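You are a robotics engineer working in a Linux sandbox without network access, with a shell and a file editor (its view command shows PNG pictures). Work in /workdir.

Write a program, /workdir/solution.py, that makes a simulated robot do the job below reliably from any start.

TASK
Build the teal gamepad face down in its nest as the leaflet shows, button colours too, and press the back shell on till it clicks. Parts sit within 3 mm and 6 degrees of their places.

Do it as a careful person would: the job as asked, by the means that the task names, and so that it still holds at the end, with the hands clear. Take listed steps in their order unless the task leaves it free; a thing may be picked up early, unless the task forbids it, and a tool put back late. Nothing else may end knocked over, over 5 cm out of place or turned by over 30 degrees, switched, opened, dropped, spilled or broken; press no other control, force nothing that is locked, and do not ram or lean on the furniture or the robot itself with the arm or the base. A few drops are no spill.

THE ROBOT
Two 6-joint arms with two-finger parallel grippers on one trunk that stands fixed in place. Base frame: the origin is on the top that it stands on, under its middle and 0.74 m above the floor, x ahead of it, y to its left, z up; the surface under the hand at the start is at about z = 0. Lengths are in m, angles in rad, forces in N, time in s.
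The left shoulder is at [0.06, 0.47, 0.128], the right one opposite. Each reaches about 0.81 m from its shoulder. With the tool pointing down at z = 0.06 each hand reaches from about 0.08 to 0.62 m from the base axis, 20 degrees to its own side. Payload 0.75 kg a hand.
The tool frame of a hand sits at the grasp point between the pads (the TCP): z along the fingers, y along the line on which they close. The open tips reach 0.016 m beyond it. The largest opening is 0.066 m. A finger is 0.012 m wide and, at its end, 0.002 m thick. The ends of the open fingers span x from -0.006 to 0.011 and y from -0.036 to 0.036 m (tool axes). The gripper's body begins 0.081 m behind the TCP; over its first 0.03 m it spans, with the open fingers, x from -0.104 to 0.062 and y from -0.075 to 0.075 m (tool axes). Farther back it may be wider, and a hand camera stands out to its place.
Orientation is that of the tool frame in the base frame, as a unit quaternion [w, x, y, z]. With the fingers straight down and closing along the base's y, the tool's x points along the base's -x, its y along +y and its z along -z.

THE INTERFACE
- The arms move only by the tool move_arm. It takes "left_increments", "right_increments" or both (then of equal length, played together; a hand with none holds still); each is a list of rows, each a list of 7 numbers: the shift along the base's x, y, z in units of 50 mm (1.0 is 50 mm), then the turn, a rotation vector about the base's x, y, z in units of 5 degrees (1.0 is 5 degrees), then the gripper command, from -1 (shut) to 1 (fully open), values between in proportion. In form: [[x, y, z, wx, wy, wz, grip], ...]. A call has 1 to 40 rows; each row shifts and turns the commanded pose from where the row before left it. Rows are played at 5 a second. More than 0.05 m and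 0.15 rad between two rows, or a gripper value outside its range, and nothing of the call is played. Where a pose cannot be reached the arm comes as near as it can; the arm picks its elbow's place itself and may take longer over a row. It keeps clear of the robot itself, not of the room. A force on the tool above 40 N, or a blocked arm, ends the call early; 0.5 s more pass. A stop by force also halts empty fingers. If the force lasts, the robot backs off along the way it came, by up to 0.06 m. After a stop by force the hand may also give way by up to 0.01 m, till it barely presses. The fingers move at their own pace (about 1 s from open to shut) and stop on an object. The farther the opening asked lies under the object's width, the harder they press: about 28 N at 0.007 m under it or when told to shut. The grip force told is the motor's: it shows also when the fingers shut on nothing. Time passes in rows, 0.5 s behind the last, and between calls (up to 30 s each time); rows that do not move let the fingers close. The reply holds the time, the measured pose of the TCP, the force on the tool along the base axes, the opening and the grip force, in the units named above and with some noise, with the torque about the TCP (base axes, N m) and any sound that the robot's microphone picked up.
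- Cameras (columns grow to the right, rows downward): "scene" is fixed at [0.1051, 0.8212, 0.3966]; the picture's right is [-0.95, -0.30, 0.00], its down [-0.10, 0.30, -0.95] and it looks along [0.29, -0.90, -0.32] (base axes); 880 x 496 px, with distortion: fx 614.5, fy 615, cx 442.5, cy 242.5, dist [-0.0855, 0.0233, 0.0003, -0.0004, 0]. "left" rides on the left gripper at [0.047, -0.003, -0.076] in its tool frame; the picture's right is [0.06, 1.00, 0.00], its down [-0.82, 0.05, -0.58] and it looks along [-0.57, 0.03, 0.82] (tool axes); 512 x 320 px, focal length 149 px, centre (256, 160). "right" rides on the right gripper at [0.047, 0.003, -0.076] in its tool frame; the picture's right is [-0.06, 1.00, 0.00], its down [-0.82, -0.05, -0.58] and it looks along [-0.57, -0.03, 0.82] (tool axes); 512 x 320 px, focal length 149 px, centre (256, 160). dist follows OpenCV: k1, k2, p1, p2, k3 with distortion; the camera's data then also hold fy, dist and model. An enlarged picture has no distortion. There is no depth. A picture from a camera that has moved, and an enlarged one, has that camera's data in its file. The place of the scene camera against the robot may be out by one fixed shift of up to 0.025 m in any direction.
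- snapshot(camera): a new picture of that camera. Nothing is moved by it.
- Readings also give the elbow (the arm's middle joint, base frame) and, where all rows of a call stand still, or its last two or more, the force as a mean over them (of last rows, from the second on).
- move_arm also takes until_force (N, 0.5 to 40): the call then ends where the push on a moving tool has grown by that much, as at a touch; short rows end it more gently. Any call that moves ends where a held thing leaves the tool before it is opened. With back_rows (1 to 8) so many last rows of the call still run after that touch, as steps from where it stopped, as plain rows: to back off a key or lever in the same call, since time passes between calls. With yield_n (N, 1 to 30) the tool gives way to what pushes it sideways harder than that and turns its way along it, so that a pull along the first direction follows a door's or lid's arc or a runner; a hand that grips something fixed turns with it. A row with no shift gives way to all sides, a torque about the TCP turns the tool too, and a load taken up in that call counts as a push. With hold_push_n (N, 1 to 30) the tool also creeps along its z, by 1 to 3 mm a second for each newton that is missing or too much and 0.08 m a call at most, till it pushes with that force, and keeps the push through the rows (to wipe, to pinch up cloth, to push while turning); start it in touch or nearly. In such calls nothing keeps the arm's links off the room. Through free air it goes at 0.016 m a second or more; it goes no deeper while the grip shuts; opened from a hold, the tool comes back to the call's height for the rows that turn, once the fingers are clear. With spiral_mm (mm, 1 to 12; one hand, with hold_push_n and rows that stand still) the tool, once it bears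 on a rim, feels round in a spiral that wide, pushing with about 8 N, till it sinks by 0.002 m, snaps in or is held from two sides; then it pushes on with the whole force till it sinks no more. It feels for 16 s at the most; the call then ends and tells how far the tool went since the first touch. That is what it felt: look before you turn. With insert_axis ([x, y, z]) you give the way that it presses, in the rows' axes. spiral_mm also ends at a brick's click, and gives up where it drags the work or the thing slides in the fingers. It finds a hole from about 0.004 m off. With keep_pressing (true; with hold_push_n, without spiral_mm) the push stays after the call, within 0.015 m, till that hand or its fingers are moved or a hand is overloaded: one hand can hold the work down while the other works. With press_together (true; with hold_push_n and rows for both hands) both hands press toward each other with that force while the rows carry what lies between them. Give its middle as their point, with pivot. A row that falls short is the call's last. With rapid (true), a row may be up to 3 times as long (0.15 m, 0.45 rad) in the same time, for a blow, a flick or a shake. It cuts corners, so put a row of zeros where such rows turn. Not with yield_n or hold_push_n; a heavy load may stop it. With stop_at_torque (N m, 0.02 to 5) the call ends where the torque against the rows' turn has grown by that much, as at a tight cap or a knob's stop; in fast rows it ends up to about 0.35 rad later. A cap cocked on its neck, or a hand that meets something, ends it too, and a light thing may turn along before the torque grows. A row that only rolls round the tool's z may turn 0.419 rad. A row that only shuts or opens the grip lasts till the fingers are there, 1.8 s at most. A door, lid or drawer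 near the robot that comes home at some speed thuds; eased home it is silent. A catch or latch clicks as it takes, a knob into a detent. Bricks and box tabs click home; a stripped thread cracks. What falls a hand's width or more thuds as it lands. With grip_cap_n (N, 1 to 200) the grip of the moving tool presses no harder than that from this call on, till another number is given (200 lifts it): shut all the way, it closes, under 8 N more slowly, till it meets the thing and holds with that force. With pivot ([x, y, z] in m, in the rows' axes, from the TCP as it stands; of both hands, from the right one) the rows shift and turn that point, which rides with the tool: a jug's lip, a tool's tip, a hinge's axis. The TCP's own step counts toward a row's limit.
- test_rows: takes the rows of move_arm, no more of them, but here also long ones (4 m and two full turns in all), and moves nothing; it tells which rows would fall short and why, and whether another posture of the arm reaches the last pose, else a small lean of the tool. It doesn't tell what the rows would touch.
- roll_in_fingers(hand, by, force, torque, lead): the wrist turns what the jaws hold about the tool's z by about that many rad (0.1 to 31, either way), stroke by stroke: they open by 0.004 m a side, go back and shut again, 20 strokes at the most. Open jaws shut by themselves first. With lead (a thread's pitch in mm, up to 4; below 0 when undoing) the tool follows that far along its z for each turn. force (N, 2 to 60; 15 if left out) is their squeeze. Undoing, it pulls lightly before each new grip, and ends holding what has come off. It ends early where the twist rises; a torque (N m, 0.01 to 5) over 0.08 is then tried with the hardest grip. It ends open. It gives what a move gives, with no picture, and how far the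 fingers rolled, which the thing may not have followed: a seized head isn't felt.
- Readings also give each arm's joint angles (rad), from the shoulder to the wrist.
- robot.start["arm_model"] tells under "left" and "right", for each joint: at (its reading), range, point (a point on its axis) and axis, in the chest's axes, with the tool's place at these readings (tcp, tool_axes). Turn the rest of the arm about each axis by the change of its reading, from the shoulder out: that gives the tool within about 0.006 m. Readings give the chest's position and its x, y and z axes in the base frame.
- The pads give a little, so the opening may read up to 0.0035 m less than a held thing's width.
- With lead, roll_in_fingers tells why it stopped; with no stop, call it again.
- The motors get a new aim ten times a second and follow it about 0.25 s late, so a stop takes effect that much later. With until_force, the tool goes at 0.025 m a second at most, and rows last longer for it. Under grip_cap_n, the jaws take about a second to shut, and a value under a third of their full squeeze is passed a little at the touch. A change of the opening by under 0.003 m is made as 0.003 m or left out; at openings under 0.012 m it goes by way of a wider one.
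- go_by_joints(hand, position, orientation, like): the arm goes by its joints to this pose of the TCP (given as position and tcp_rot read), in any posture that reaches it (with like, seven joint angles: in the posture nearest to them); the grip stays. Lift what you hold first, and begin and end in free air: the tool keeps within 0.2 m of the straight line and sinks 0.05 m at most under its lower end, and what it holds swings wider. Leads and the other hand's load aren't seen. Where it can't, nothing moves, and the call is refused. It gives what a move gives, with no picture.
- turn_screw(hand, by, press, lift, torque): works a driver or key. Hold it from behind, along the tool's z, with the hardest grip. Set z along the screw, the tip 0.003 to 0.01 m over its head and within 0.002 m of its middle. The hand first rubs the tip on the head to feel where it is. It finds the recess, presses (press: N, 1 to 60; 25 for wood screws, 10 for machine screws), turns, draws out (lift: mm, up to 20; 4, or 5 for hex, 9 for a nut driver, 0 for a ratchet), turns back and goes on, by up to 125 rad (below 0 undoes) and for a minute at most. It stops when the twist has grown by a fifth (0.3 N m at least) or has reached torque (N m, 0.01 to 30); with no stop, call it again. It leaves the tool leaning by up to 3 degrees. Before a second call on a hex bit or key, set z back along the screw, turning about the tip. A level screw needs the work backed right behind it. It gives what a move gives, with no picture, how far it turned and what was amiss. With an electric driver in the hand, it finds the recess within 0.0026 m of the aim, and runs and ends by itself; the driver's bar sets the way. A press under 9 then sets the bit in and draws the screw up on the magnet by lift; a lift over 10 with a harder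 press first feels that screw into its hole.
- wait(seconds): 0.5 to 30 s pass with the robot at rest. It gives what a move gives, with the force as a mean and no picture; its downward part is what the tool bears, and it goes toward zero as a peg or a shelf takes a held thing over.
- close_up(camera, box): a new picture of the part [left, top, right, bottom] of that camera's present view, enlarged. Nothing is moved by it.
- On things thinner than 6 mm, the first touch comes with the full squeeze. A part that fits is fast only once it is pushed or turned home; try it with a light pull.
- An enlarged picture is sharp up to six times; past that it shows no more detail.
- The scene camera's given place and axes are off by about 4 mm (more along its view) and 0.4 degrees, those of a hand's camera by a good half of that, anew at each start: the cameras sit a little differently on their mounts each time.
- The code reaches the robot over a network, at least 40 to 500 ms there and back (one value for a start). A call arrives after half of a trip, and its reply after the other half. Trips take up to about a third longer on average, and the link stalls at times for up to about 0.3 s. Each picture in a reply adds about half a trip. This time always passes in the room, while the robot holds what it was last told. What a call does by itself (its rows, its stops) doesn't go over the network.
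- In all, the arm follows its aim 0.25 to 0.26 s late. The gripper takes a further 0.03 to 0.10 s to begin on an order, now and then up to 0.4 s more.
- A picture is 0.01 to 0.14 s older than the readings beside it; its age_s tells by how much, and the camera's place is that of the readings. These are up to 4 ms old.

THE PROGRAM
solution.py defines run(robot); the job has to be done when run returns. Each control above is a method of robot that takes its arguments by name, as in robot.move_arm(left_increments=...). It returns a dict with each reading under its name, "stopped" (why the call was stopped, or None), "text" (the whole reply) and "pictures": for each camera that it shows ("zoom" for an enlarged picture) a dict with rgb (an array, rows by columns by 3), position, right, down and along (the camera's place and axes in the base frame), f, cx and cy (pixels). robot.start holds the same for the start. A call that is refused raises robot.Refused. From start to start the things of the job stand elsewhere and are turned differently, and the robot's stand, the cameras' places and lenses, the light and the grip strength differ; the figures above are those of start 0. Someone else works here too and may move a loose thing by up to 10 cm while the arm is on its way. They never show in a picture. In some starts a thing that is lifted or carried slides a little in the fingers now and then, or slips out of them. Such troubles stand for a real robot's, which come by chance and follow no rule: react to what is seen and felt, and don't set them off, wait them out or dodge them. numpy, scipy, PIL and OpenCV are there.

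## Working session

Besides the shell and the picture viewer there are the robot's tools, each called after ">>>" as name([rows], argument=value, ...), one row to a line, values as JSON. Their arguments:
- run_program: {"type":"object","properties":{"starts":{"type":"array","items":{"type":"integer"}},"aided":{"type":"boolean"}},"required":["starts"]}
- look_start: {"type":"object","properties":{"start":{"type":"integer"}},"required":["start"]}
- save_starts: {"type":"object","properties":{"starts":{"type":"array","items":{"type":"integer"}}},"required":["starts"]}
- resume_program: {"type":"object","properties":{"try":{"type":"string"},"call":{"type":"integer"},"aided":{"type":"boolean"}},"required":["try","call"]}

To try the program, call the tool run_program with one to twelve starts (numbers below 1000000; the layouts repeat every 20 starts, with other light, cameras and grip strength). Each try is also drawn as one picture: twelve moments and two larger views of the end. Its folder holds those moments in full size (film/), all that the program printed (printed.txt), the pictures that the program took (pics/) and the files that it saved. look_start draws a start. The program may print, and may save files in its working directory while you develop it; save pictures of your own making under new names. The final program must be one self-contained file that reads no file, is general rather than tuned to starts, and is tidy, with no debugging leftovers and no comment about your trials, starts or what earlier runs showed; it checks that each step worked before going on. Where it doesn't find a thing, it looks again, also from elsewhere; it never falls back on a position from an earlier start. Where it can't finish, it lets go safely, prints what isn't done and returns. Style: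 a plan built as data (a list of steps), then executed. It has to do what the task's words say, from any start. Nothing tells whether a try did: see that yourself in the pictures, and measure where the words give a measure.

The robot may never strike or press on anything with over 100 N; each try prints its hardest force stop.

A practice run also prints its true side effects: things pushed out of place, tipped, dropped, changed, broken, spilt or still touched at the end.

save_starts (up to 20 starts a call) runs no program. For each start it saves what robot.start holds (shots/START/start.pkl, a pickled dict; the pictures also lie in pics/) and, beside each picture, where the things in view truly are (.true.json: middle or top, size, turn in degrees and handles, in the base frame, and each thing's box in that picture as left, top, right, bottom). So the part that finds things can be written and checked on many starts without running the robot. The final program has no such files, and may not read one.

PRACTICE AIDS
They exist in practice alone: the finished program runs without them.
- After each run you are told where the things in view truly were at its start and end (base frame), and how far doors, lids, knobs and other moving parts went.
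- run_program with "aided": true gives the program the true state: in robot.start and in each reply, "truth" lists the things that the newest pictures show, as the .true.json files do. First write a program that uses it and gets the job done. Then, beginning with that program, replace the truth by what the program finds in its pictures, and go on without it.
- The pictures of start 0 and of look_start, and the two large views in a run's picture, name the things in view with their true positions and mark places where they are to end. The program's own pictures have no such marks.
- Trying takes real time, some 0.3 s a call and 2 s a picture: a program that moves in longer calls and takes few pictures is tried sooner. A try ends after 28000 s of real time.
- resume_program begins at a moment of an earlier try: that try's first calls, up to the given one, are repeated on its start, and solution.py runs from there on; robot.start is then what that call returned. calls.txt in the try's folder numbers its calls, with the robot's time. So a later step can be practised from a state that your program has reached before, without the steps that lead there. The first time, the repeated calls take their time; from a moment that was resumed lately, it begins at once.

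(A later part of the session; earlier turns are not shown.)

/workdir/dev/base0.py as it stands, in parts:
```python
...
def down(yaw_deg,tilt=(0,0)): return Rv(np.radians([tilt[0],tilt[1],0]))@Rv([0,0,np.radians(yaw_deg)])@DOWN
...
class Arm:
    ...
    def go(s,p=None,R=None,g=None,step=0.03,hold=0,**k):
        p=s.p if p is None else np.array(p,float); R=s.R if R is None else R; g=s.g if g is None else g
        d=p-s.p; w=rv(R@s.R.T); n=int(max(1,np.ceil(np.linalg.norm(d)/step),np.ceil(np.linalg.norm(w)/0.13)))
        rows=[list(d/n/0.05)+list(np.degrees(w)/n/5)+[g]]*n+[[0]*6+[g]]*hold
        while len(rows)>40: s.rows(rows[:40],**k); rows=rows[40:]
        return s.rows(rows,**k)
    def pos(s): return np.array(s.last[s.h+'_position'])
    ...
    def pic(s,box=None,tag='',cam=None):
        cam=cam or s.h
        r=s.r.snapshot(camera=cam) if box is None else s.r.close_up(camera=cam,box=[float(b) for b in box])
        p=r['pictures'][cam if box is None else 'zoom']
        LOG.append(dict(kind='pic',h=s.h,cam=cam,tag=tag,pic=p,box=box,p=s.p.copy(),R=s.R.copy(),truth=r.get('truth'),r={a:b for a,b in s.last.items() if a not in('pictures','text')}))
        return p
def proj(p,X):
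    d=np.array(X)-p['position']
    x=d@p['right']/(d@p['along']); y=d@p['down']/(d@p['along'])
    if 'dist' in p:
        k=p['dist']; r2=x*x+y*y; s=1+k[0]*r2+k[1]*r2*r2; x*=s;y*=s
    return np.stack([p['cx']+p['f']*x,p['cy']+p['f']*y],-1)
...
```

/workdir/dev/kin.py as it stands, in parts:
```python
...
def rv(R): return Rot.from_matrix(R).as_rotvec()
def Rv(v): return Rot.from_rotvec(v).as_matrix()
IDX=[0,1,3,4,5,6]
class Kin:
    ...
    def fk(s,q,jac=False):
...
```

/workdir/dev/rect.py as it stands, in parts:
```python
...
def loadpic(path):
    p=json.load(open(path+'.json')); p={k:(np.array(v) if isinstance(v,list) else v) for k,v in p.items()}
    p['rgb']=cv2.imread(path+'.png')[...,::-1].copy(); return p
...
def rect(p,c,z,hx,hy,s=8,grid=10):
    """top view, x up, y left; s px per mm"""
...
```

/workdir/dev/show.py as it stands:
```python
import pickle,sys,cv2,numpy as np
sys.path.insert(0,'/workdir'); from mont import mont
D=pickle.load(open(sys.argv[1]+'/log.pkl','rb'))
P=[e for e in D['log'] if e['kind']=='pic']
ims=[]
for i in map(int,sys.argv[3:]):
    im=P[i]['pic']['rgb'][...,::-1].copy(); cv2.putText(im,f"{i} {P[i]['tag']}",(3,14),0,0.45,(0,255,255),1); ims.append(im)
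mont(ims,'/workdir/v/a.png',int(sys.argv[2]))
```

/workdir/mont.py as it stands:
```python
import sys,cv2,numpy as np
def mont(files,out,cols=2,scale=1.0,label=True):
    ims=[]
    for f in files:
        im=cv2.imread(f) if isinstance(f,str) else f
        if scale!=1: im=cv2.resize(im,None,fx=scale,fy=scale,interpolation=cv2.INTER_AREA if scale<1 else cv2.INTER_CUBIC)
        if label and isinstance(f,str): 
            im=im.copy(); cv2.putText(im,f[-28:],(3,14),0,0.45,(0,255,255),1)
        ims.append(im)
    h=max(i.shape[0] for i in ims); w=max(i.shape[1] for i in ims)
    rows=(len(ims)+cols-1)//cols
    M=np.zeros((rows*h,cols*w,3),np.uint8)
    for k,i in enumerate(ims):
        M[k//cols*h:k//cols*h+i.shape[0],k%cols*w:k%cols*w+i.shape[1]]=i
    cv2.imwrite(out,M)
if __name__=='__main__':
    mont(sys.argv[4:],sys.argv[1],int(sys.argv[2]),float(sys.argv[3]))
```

View /workdir/v/a.png

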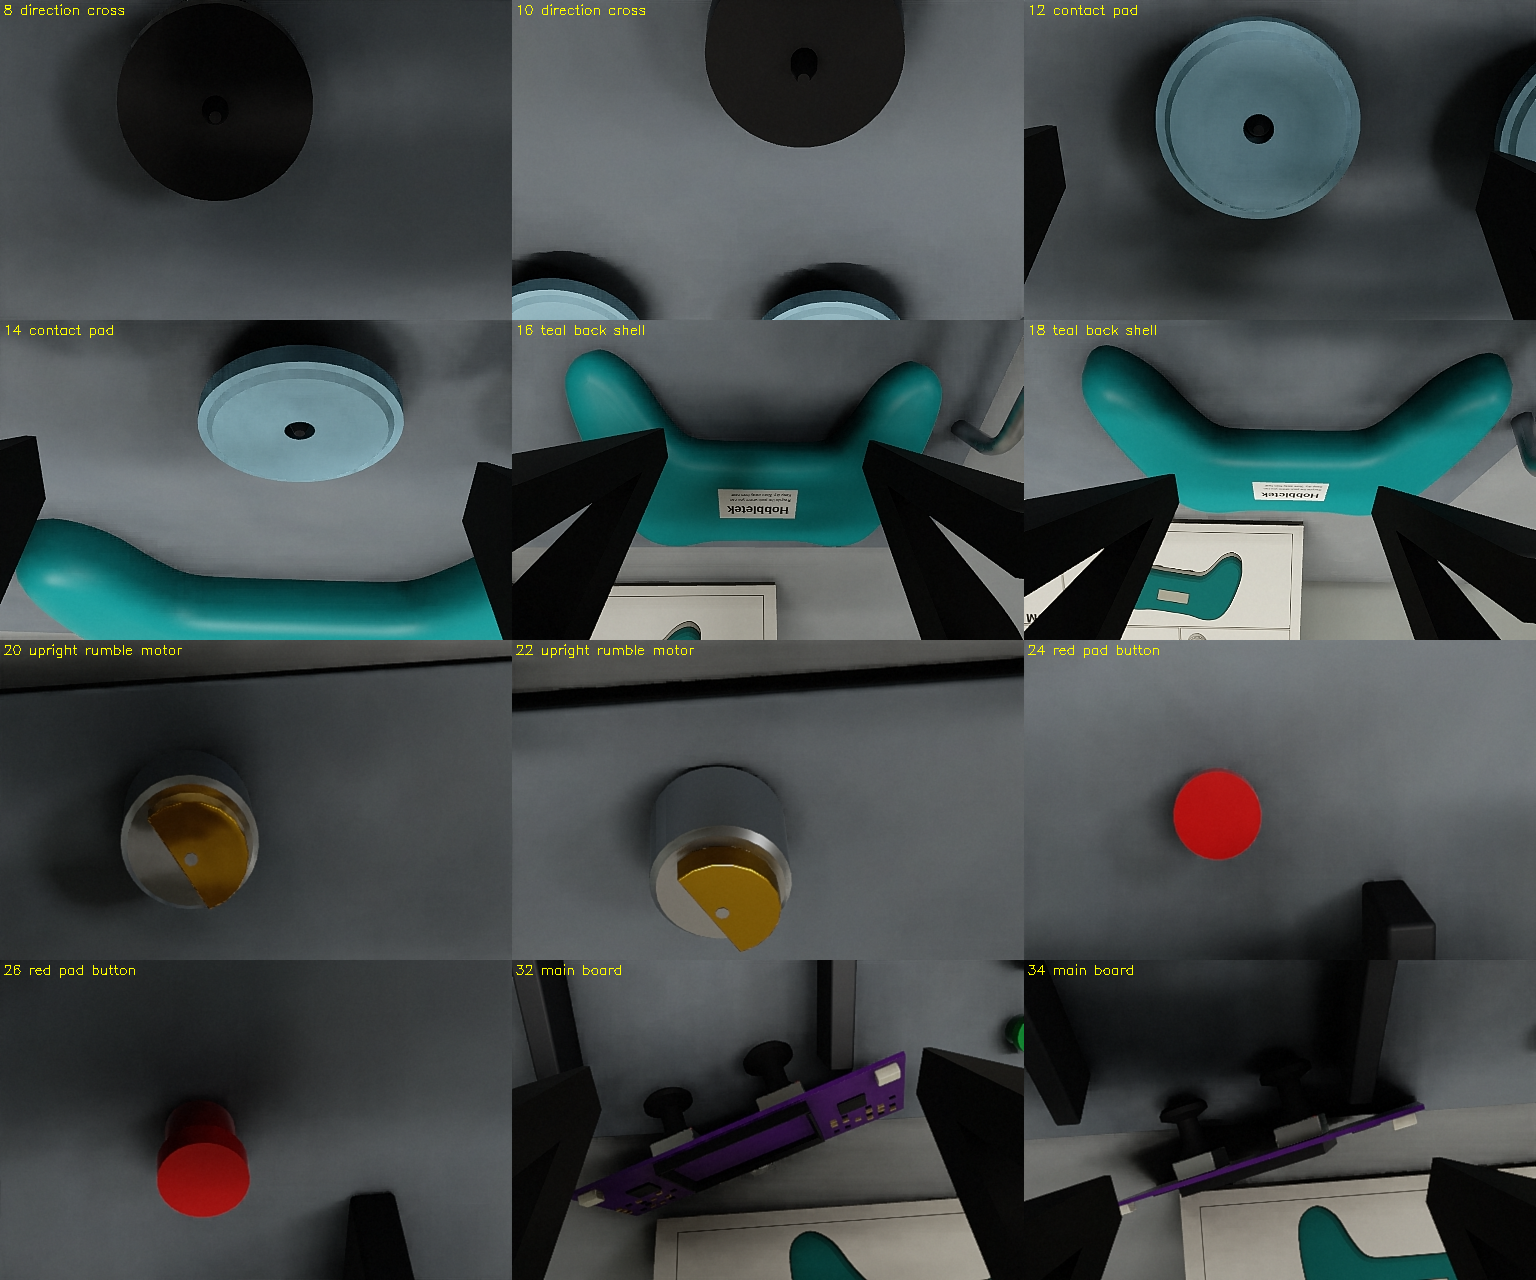

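```bash
cd /workdir; python3 - <<'E'
import pickle,cv2,numpy as np,sys
from mont import mont
D=pickle.load(open('runs/008_start0/log.pkl','rb')); P=[e for e in D['log'] if e['kind']=='pic']
def g(i,c=None,s=1,gam=0.6):
    im=P[i]['pic']['rgb'][...,::-1]
    im=(255*(im/255.)**gam).astype(np.uint8)
    if c: im=im[c[1]:c[3],c[0]:c[2]]
    return cv2.resize(im,None,fx=s,fy=s,interpolation=cv2.INTER_CUBIC)
mont([g(0),g(1,(220,124,660,372),2),g(2,(220,124,660,372),2,0.45),g(6,(330,124,770,372),2)],'v/a.png',2)
for i in (0,1,2,6): print({k:v for k,v in P[i]['pic'].items() if k in('f','cx','cy')})
E
```

```text
{'f': 3673.2, 'cx': 358.0, 'cy': -135.6}
{'f': 3675.4, 'cx': 671.5, 'cy': 107.2}
{'f': 3600.5, 'cx': 228.9, 'cy': -821.7}
{'f': 3668.9, 'cx': 722.0, 'cy': -136.7}
```

View /workdir/v/a.png

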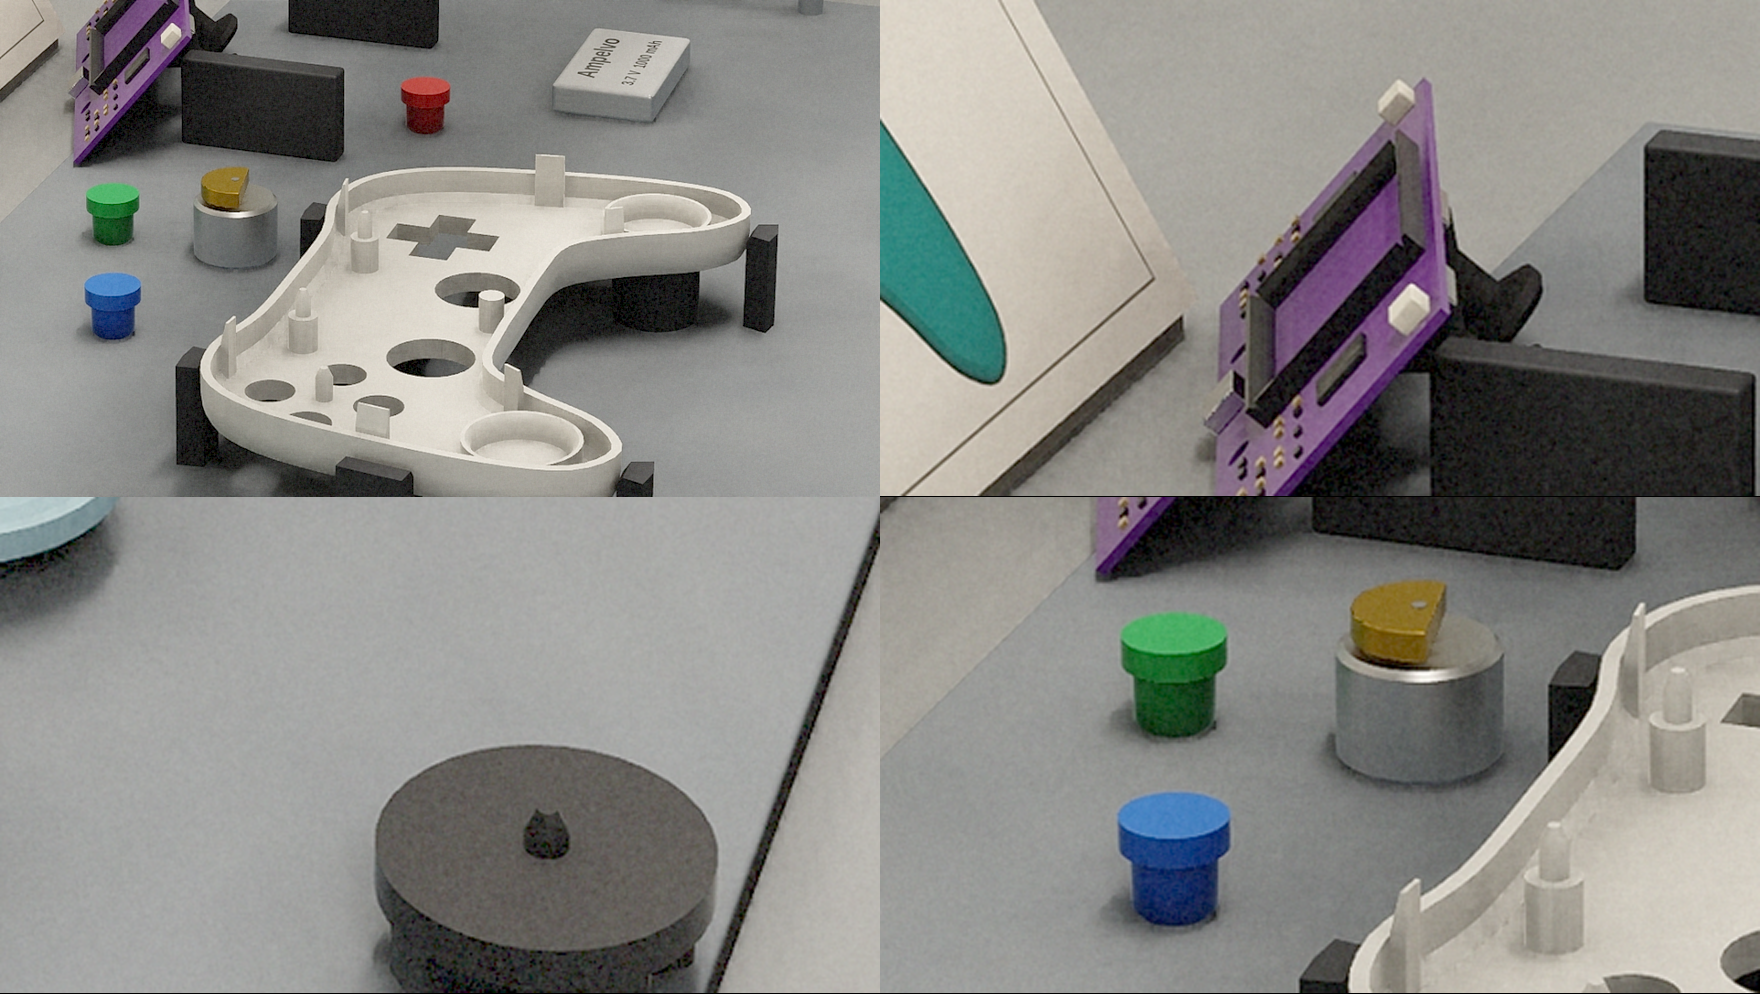

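```bash
cd /workdir
cd dev; cat > a4.py <<'E'
import pickle,sys; from kin import *
from scipy.optimize import least_squares
np.set_printoptions(precision=2,suppress=True,linewidth=200)
D=pickle.load(open('../runs/006_start6/log.pkl','rb')); E=[e for e in D['log'] if e['kind']=='pic']; s,V=pickle.load(open('ba.pkl','rb'))
for h,ids in(('left',range(1,36,2)),('right',range(45,72,2))):
    K=Kin(D['start'],h)
    def f(x,show=False):
        r=[]
        for i in ids:
            q=np.array(E[i]['r'][h+'_joint angles'])[IDX]; p,R=K.fk(q); p2,R2=K.fk(q+x[:6]*1e-3)
            Dr=R2@R.T; C=Dr@(V[i]['C']-p*1e3)+p2*1e3+R2@x[6:9]; Rc=R2@Rv(x[9:12]*1e-3)@R.T@V[i]['R'].T
            Q=Rv([0,0,x[14]*1e-3]); Ct=Q@V[i]['Cf']+[300.7+x[12],x[13],0]; Rt=Q@V[i]['Rf'].T
            e=np.r_[C+Rc[:,2]*110-Ct-Rt[:,2]*110,np.degrees(rv(Rc@Rt.T))]
            r.append(e/[.3,.3,.3,.15,.15,.15])
            if show: print(i,e,q)
        return np.r_[np.concatenate(r),x/[30,30,30,30,30,30,2,2,2,5,5,5,10,10,30]]
    o=least_squares(f,np.zeros(15)); print(h,o.x); f(o.x,True)
E
python3 a4.py
```

```text
left [-16.57  -2.29   4.01  40.1   17.49  -5.53   0.42  -0.02  -0.18  -0.41  -0.59   0.28  -3.16  -2.2    1.55]
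1 [-0.35 -0.06 -0.09 -0.01 -0.03  0.02] [1.13 0.59 0.93 0.   1.63 1.13]
3 [ 0.33  0.09 -0.29  0.02  0.15 -0.02] [ 1.13  0.6   1.13 -0.    1.41  1.14]
5 [ 0.18  0.01  0.45  0.07  0.05 -0.01] [ 1.06  0.53  1.38 -0.    1.26  1.06]
7 [-0.12  0.36 -0.19 -0.04  0.05  0.01] [ 1.14  0.87  0.72 -0.    1.55  1.14]
9 [-0.31  0.28 -0.09 -0.09 -0.17 -0.07] [ 1.14  0.63  1.07 -0.01  1.47  1.93]
11 [-0.14 -0.19  0.17  0.14 -0.13  0.03] [1.14 0.63 1.08 0.01 1.46 0.35]
13 [-0.06  0.01 -0.38  0.04 -0.03  0.02] [ 1.13  0.62  1.06  0.02  1.49 -0.44]
15 [-0.03 -0.01  0.33  0.04  0.03 -0.07] [ 1.11  0.56  1.32  0.02  1.3  -0.47]
17 [ 0.28 -0.09  0.15  0.06  0.1   0.01] [ 1.13  0.61  1.05  0.01  1.5  -1.22]
19 [ 0.21 -0.07  0.09 -0.02  0.28  0.01] [ 1.13  0.62  1.04  0.01  1.51 -1.83]
21 [ 0.01  0.2   0.13  0.02 -0.09  0.03] [ 1.13  0.62  1.07  0.02  1.48 -0.27]
23 [ 0.03 -0.65 -0.05  0.03 -0.05  0.09] [0.95 1.02 0.32 0.48 2.07 1.13]
25 [-0.01 -0.13  0.07  0.04  0.09  0.01] [ 1.33  0.52  1.35 -0.41  1.24  1.45]
27 [ 0.25 -0.12  0.16  0.06  0.05 -0.04] [1.01 0.3  1.65 0.33 0.89 0.83]
29 [ 0.13  0.1  -0.3  -0.04  0.11  0.04] [ 1.17  1.04  0.27 -0.07  2.07  1.15]
31 [-0.36  0.06 -0.1  -0.01 -0.17  0.01] [0.96 0.64 0.72 0.43 1.85 1.11]
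33 [-0.04  0.32 -0.01 -0.15 -0.05 -0.05] [ 1.18  0.45  1.33 -0.17  1.24  2.62]
35 [-0.01 -0.14  0.12  0.06 -0.13  0.02] [1.08 0.42 1.24 0.12 1.34 1.06]
right [ 17.96   6.14  -0.8  -41.28 -34.98  30.49   0.     1.63   0.06   2.52   7.65   0.22   2.39  -6.41   6.02]
45 [-0.16 -0.33  0.17 -0.03 -0.12  0.04] [ 1.14  0.59  1.08 -0.02  1.48  1.93]
47 [ 0.16 -0.05 -0.05 -0.01  0.09  0.01] [1.13 0.59 1.08 0.01 1.47 0.35]
49 [ 0.13  0.09 -0.14 -0.05  0.06 -0.01] [ 1.13  0.59  1.07  0.02  1.49 -0.44]
51 [ 0.33 -0.26  0.13 -0.02  0.13 -0.02] [ 1.1   0.55  1.32  0.02  1.3  -0.47]
53 [-0.07 -0.07 -0.2  -0.07 -0.04  0.01] [ 1.12  0.6   1.06  0.02  1.51 -1.22]
55 [-0.05 -0.08  0.04  0.01  0.06  0.02] [ 1.13  0.61  1.03  0.01  1.53 -1.83]
57 [ 0.19  0.12 -0.15 -0.13  0.01 -0.02] [ 1.13  0.62  1.06  0.02  1.49 -0.28]
59 [-0.17  0.05 -0.26 -0.06  0.06 -0.16] [0.95 0.97 0.39 0.47 2.05 1.11]
61 [-0.17  0.07 -0.   -0.08  0.1   0.12] [ 1.33  0.5   1.36 -0.41  1.23  1.46]
63 [ 0.26  0.02 -0.2  -0.05 -0.02  0.17] [ 1.24  1.05  0.26 -0.22  2.08  1.15]
65 [ 0.72 -0.28  0.61 -0.1   0.09 -0.17] [1.04 0.18 1.87 0.34 0.6  0.85]
67 [-1.3   0.55  0.03 -0.12 -0.37 -0.09] [1.03 0.58 0.72 0.3  1.84 1.16]
69 [-0.09 -0.02  0.4  -0.11 -0.01  0.06] [ 1.21  0.56  1.15 -0.17  1.47  2.64]
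71 [ 0.21  0.17  0.04 -0.05  0.09  0.  ] [ 1.15  0.44  1.24 -0.03  1.35  1.19]
```

```bash
cd /workdir; cat > dev/e5.py <<'E'
def box(p,c,r):
    uv=proj(p,c); d=(np.array(c)-p['position'])@p['along']; h=max(r*p['f']/d,p['rgb'].shape[0]/12); w=h*p['rgb'].shape[1]/p['rgb'].shape[0]
    H,W=p['rgb'].shape[:2]; u=np.clip(uv[0],w,W-w) if w<W/2 else W/2; v=np.clip(uv[1],h,H-h) if h<H/2 else H/2
    return [max(0,u-w),max(0,v-h),min(W,u+w),min(H,v+h)]
def main(robot):
    L=Arm(robot,'left'); R=Arm(robot,'right')
    sc=robot.start['pictures']['scene']
    R.go([0.3,-0.4,0.2])
    L.go([0.25,0.40,0.30]); L.go([0.25,0.40,0.26],down(17))
    for y,g in((17,1),(107,1),(107,-1)):
        L.go(None,down(y),g,hold=5); L.pic(box(sc,L.pos()+[0,0,0.07],0.11),cam='scene',tag=f'side{y}'); L.pic(box(sc,L.pos()+[0,0,0.005],0.03),cam='scene',tag=f'side{y}')
    L.go([0.28,0.30,0.15],down(0,(0,-20)),1)
    for A in (L,R):
      if A is R: L.go([0.3,0.4,0.2]); R.go([0.3,-0.2,0.2],down(0,(0,-30)))
      for g in (1,0.5,0,-0.5,-1):
        A.go(g=g,hold=6); A.pic(tag=f'g{g}'); A.pic([176,100,336,200],tag=f'g{g} {A.last[A.h+"_gripper_width"]}')
E
cat dev/base0.py dev/kin.py dev/e5.py > solution.py
```

```text
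(no output)
```

>>> run_program(starts=[0])

```text
start 0: the program ran to its end; ended at 47 s after 45 calls; force stops 0; side effects: none; picture: runs/009_start0/film.png
truly, at the start (base frame, m): red pad button middle [0.391, -0.117, 0.013], turned 118.0 degrees; yellow pad button middle [0.496, 0.031, 0.007], turned 95.0 degrees; blue pad button middle [0.426, 0.038, 0.013], turned 29.0 degrees; green pad button middle [0.447, -0.016, 0.013], turned 86.0 degrees; direction cross middle [0.234, 0.289, 0.014], turned 38.0 degrees; contact pad middle [0.305, 0.24, 0.016], turned -90.0 degrees; contact pad middle [0.305, 0.3, 0.016], turned -90.0 degrees; main board middle [0.474, -0.123, 0.015], turned -69.0 degrees; flat battery middle [0.345, -0.165, 0.011], turned -90.0 degrees; upright rumble motor middle [0.413, -0.017, 0.017], turned -80.0 degrees; upright rumble motor middle [0.241, -0.096, 0.017], turned 29.0 degrees; teal back shell middle [0.416, 0.245, 0.015], turned -90.0 degrees; front shell middle [0.328, 0.05, 0.032], turned -90.0 degrees; grey work board middle [0.35, 0.05, 0.022], turned -90.0 degrees; teal gamepad leaflet middle [0.615, 0.05, 0.133], turned -90.0 degrees; blue jack plug middle [0.438, -0.376, 0.006], turned -90.0 degrees
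truly, at the end (base frame, m): red pad button middle [0.391, -0.117, 0.013], turned 118.0 degrees; yellow pad button middle [0.496, 0.031, 0.007], turned 95.0 degrees; blue pad button middle [0.426, 0.038, 0.013], turned 29.0 degrees; green pad button middle [0.447, -0.016, 0.013], turned 86.0 degrees; direction cross middle [0.234, 0.289, 0.014], turned 38.0 degrees; contact pad middle [0.305, 0.24, 0.016], turned -90.0 degrees; contact pad middle [0.305, 0.3, 0.016], turned -90.0 degrees; main board middle [0.474, -0.123, 0.015], turned -69.0 degrees; flat battery middle [0.345, -0.165, 0.011], turned -90.0 degrees; upright rumble motor middle [0.413, -0.017, 0.017], turned -80.0 degrees; upright rumble motor middle [0.241, -0.096, 0.017], turned 29.0 degrees; teal back shell middle [0.416, 0.245, 0.015], turned -90.0 degrees; yellow cloth middle [0.299, 0.601, 0.023], its own corners [[0.298, 0.608, 0.001], [0.269, 0.507, 0.001], [0.282, 0.577, 0.06], [0.32, 0.719, 0.001]], 22% lying open; front shell middle [0.328, 0.05, 0.032], turned -90.0 degrees; blue jack plug middle [0.438, -0.376, 0.006], turned -90.0 degrees; grey work board middle [0.35, 0.05, 0.022], turned -90.0 degrees
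real 42.9
```

```bash
cd /workdir; rm v/a.png; python3 - <<'E'
import pickle,cv2,numpy as np,sys,glob
from mont import mont
D=pickle.load(open(sorted(glob.glob('runs/*'))[-1]+'/log.pkl','rb')); P=[e for e in D['log'] if e['kind']=='pic']
def g(i,gam=0.5,c=None):
    im=P[i]['pic']['rgb'][...,::-1]; im=(255*(im/255.)**gam).astype(np.uint8)
    if c: im=im[:,c[0]:c[1]].copy()
    cv2.putText(im,f"{i} {P[i]['tag']}",(3,14),0,0.45,(0,255,255),1); return im
a=np.hstack([g(i,c=(184,696)) for i in (0,2,4)]); b=np.hstack([g(i) for i in (6,10,14)]); c=np.hstack([g(i) for i in (7,11,15)])
cv2.imwrite('v/a.png',np.vstack([a,b,c]))
for i in (0,2,4,7): print({k:v for k,v in P[i]['pic'].items() if k in('f','cx','cy')},P[i]['r']['left_position'])
E
```

```text
{'f': 969.2, 'cx': 468.3, 'cy': 395.3} [0.251, 0.3997, 0.2643]
{'f': 966.7, 'cx': 464.8, 'cy': 394.1} [0.2493, 0.4003, 0.2644]
{'f': 966.7, 'cx': 464.8, 'cy': 394.1} [0.2493, 0.4003, 0.2647]
{'f': 477.3, 'cx': 256.0, 'cy': 192.0} [0.2782, 0.3012, 0.1588]
```

View /workdir/v/a.png

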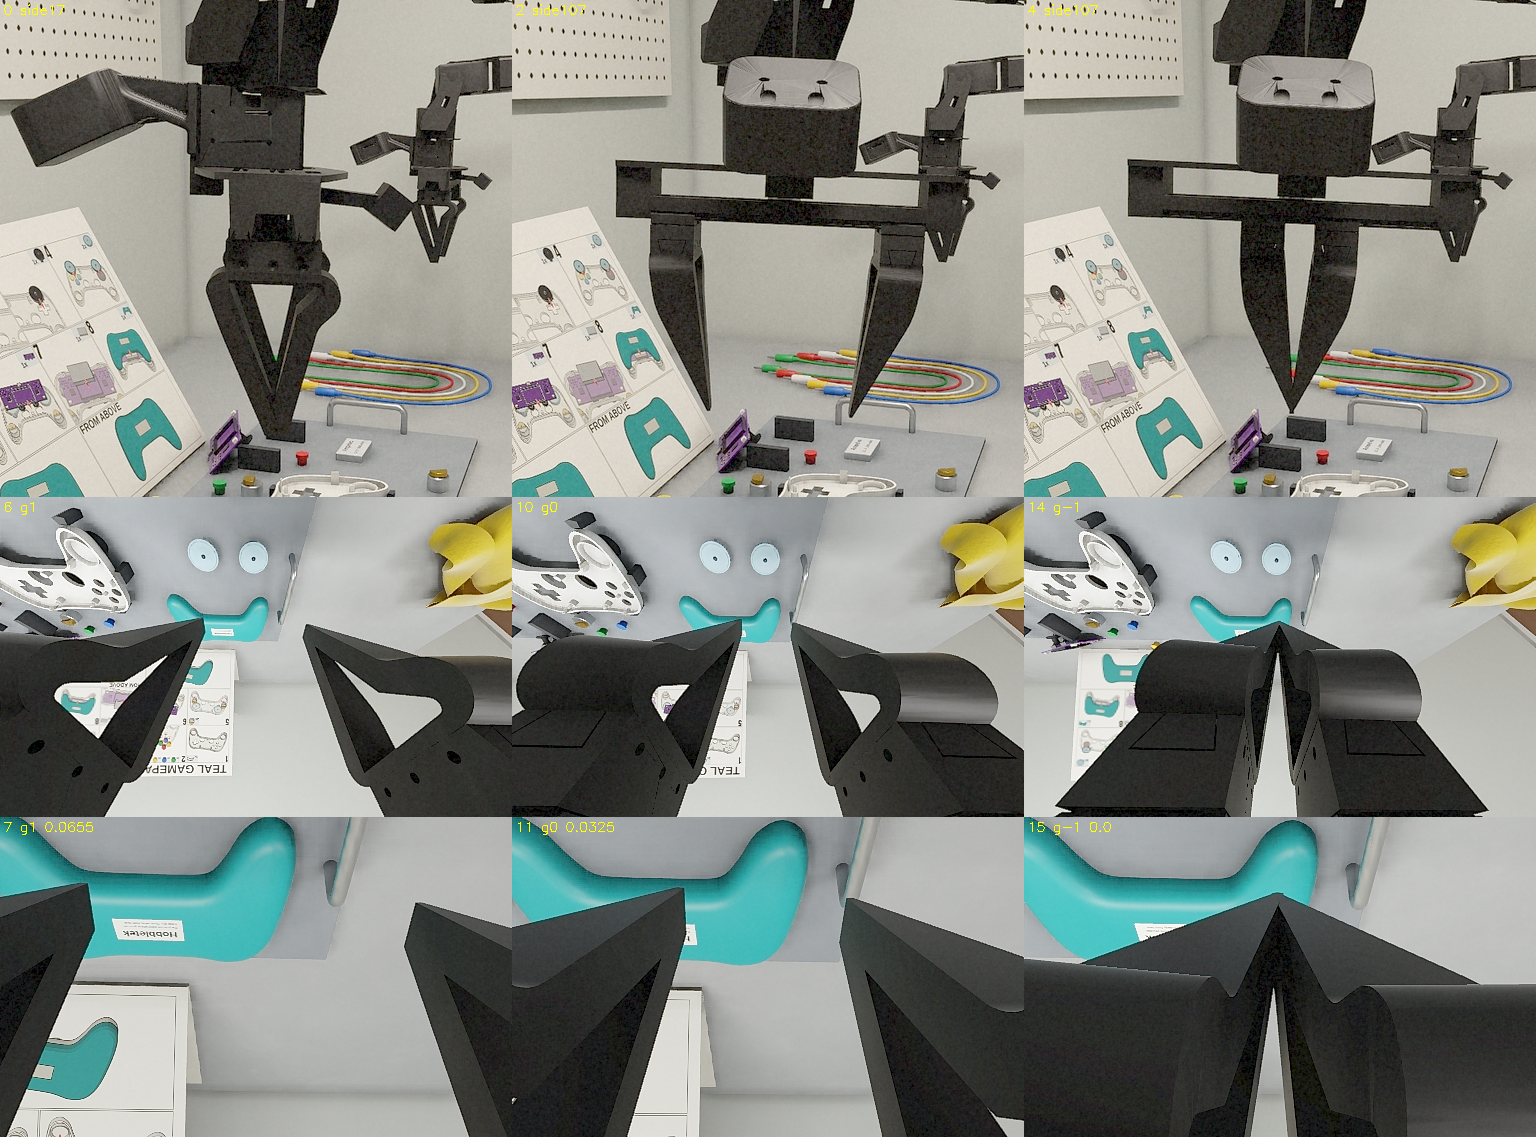

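```bash
cd /workdir/dev; python3 - <<'E'
from rect import *
import pickle
p=loadpic('../runs/004_start6/pics/007_zoom')
a=rect(p,[0.380-0.0105,-0.185-0.008],0.0335,36,75,s=8)
q=loadpic('../runs/004_start6/pics/000_scene'); q['rgb']=cv2.imread('../runs/003_start6/x_all.png')[...,::-1].copy()
b=rect(q,[0.300-0.0105,-0.008],0.006,150,333.4,s=1.8,grid=50)
cv2.imwrite('../v/a.png',np.vstack([a,b[:,:1200]]))
E
```

```text
(no output)
```

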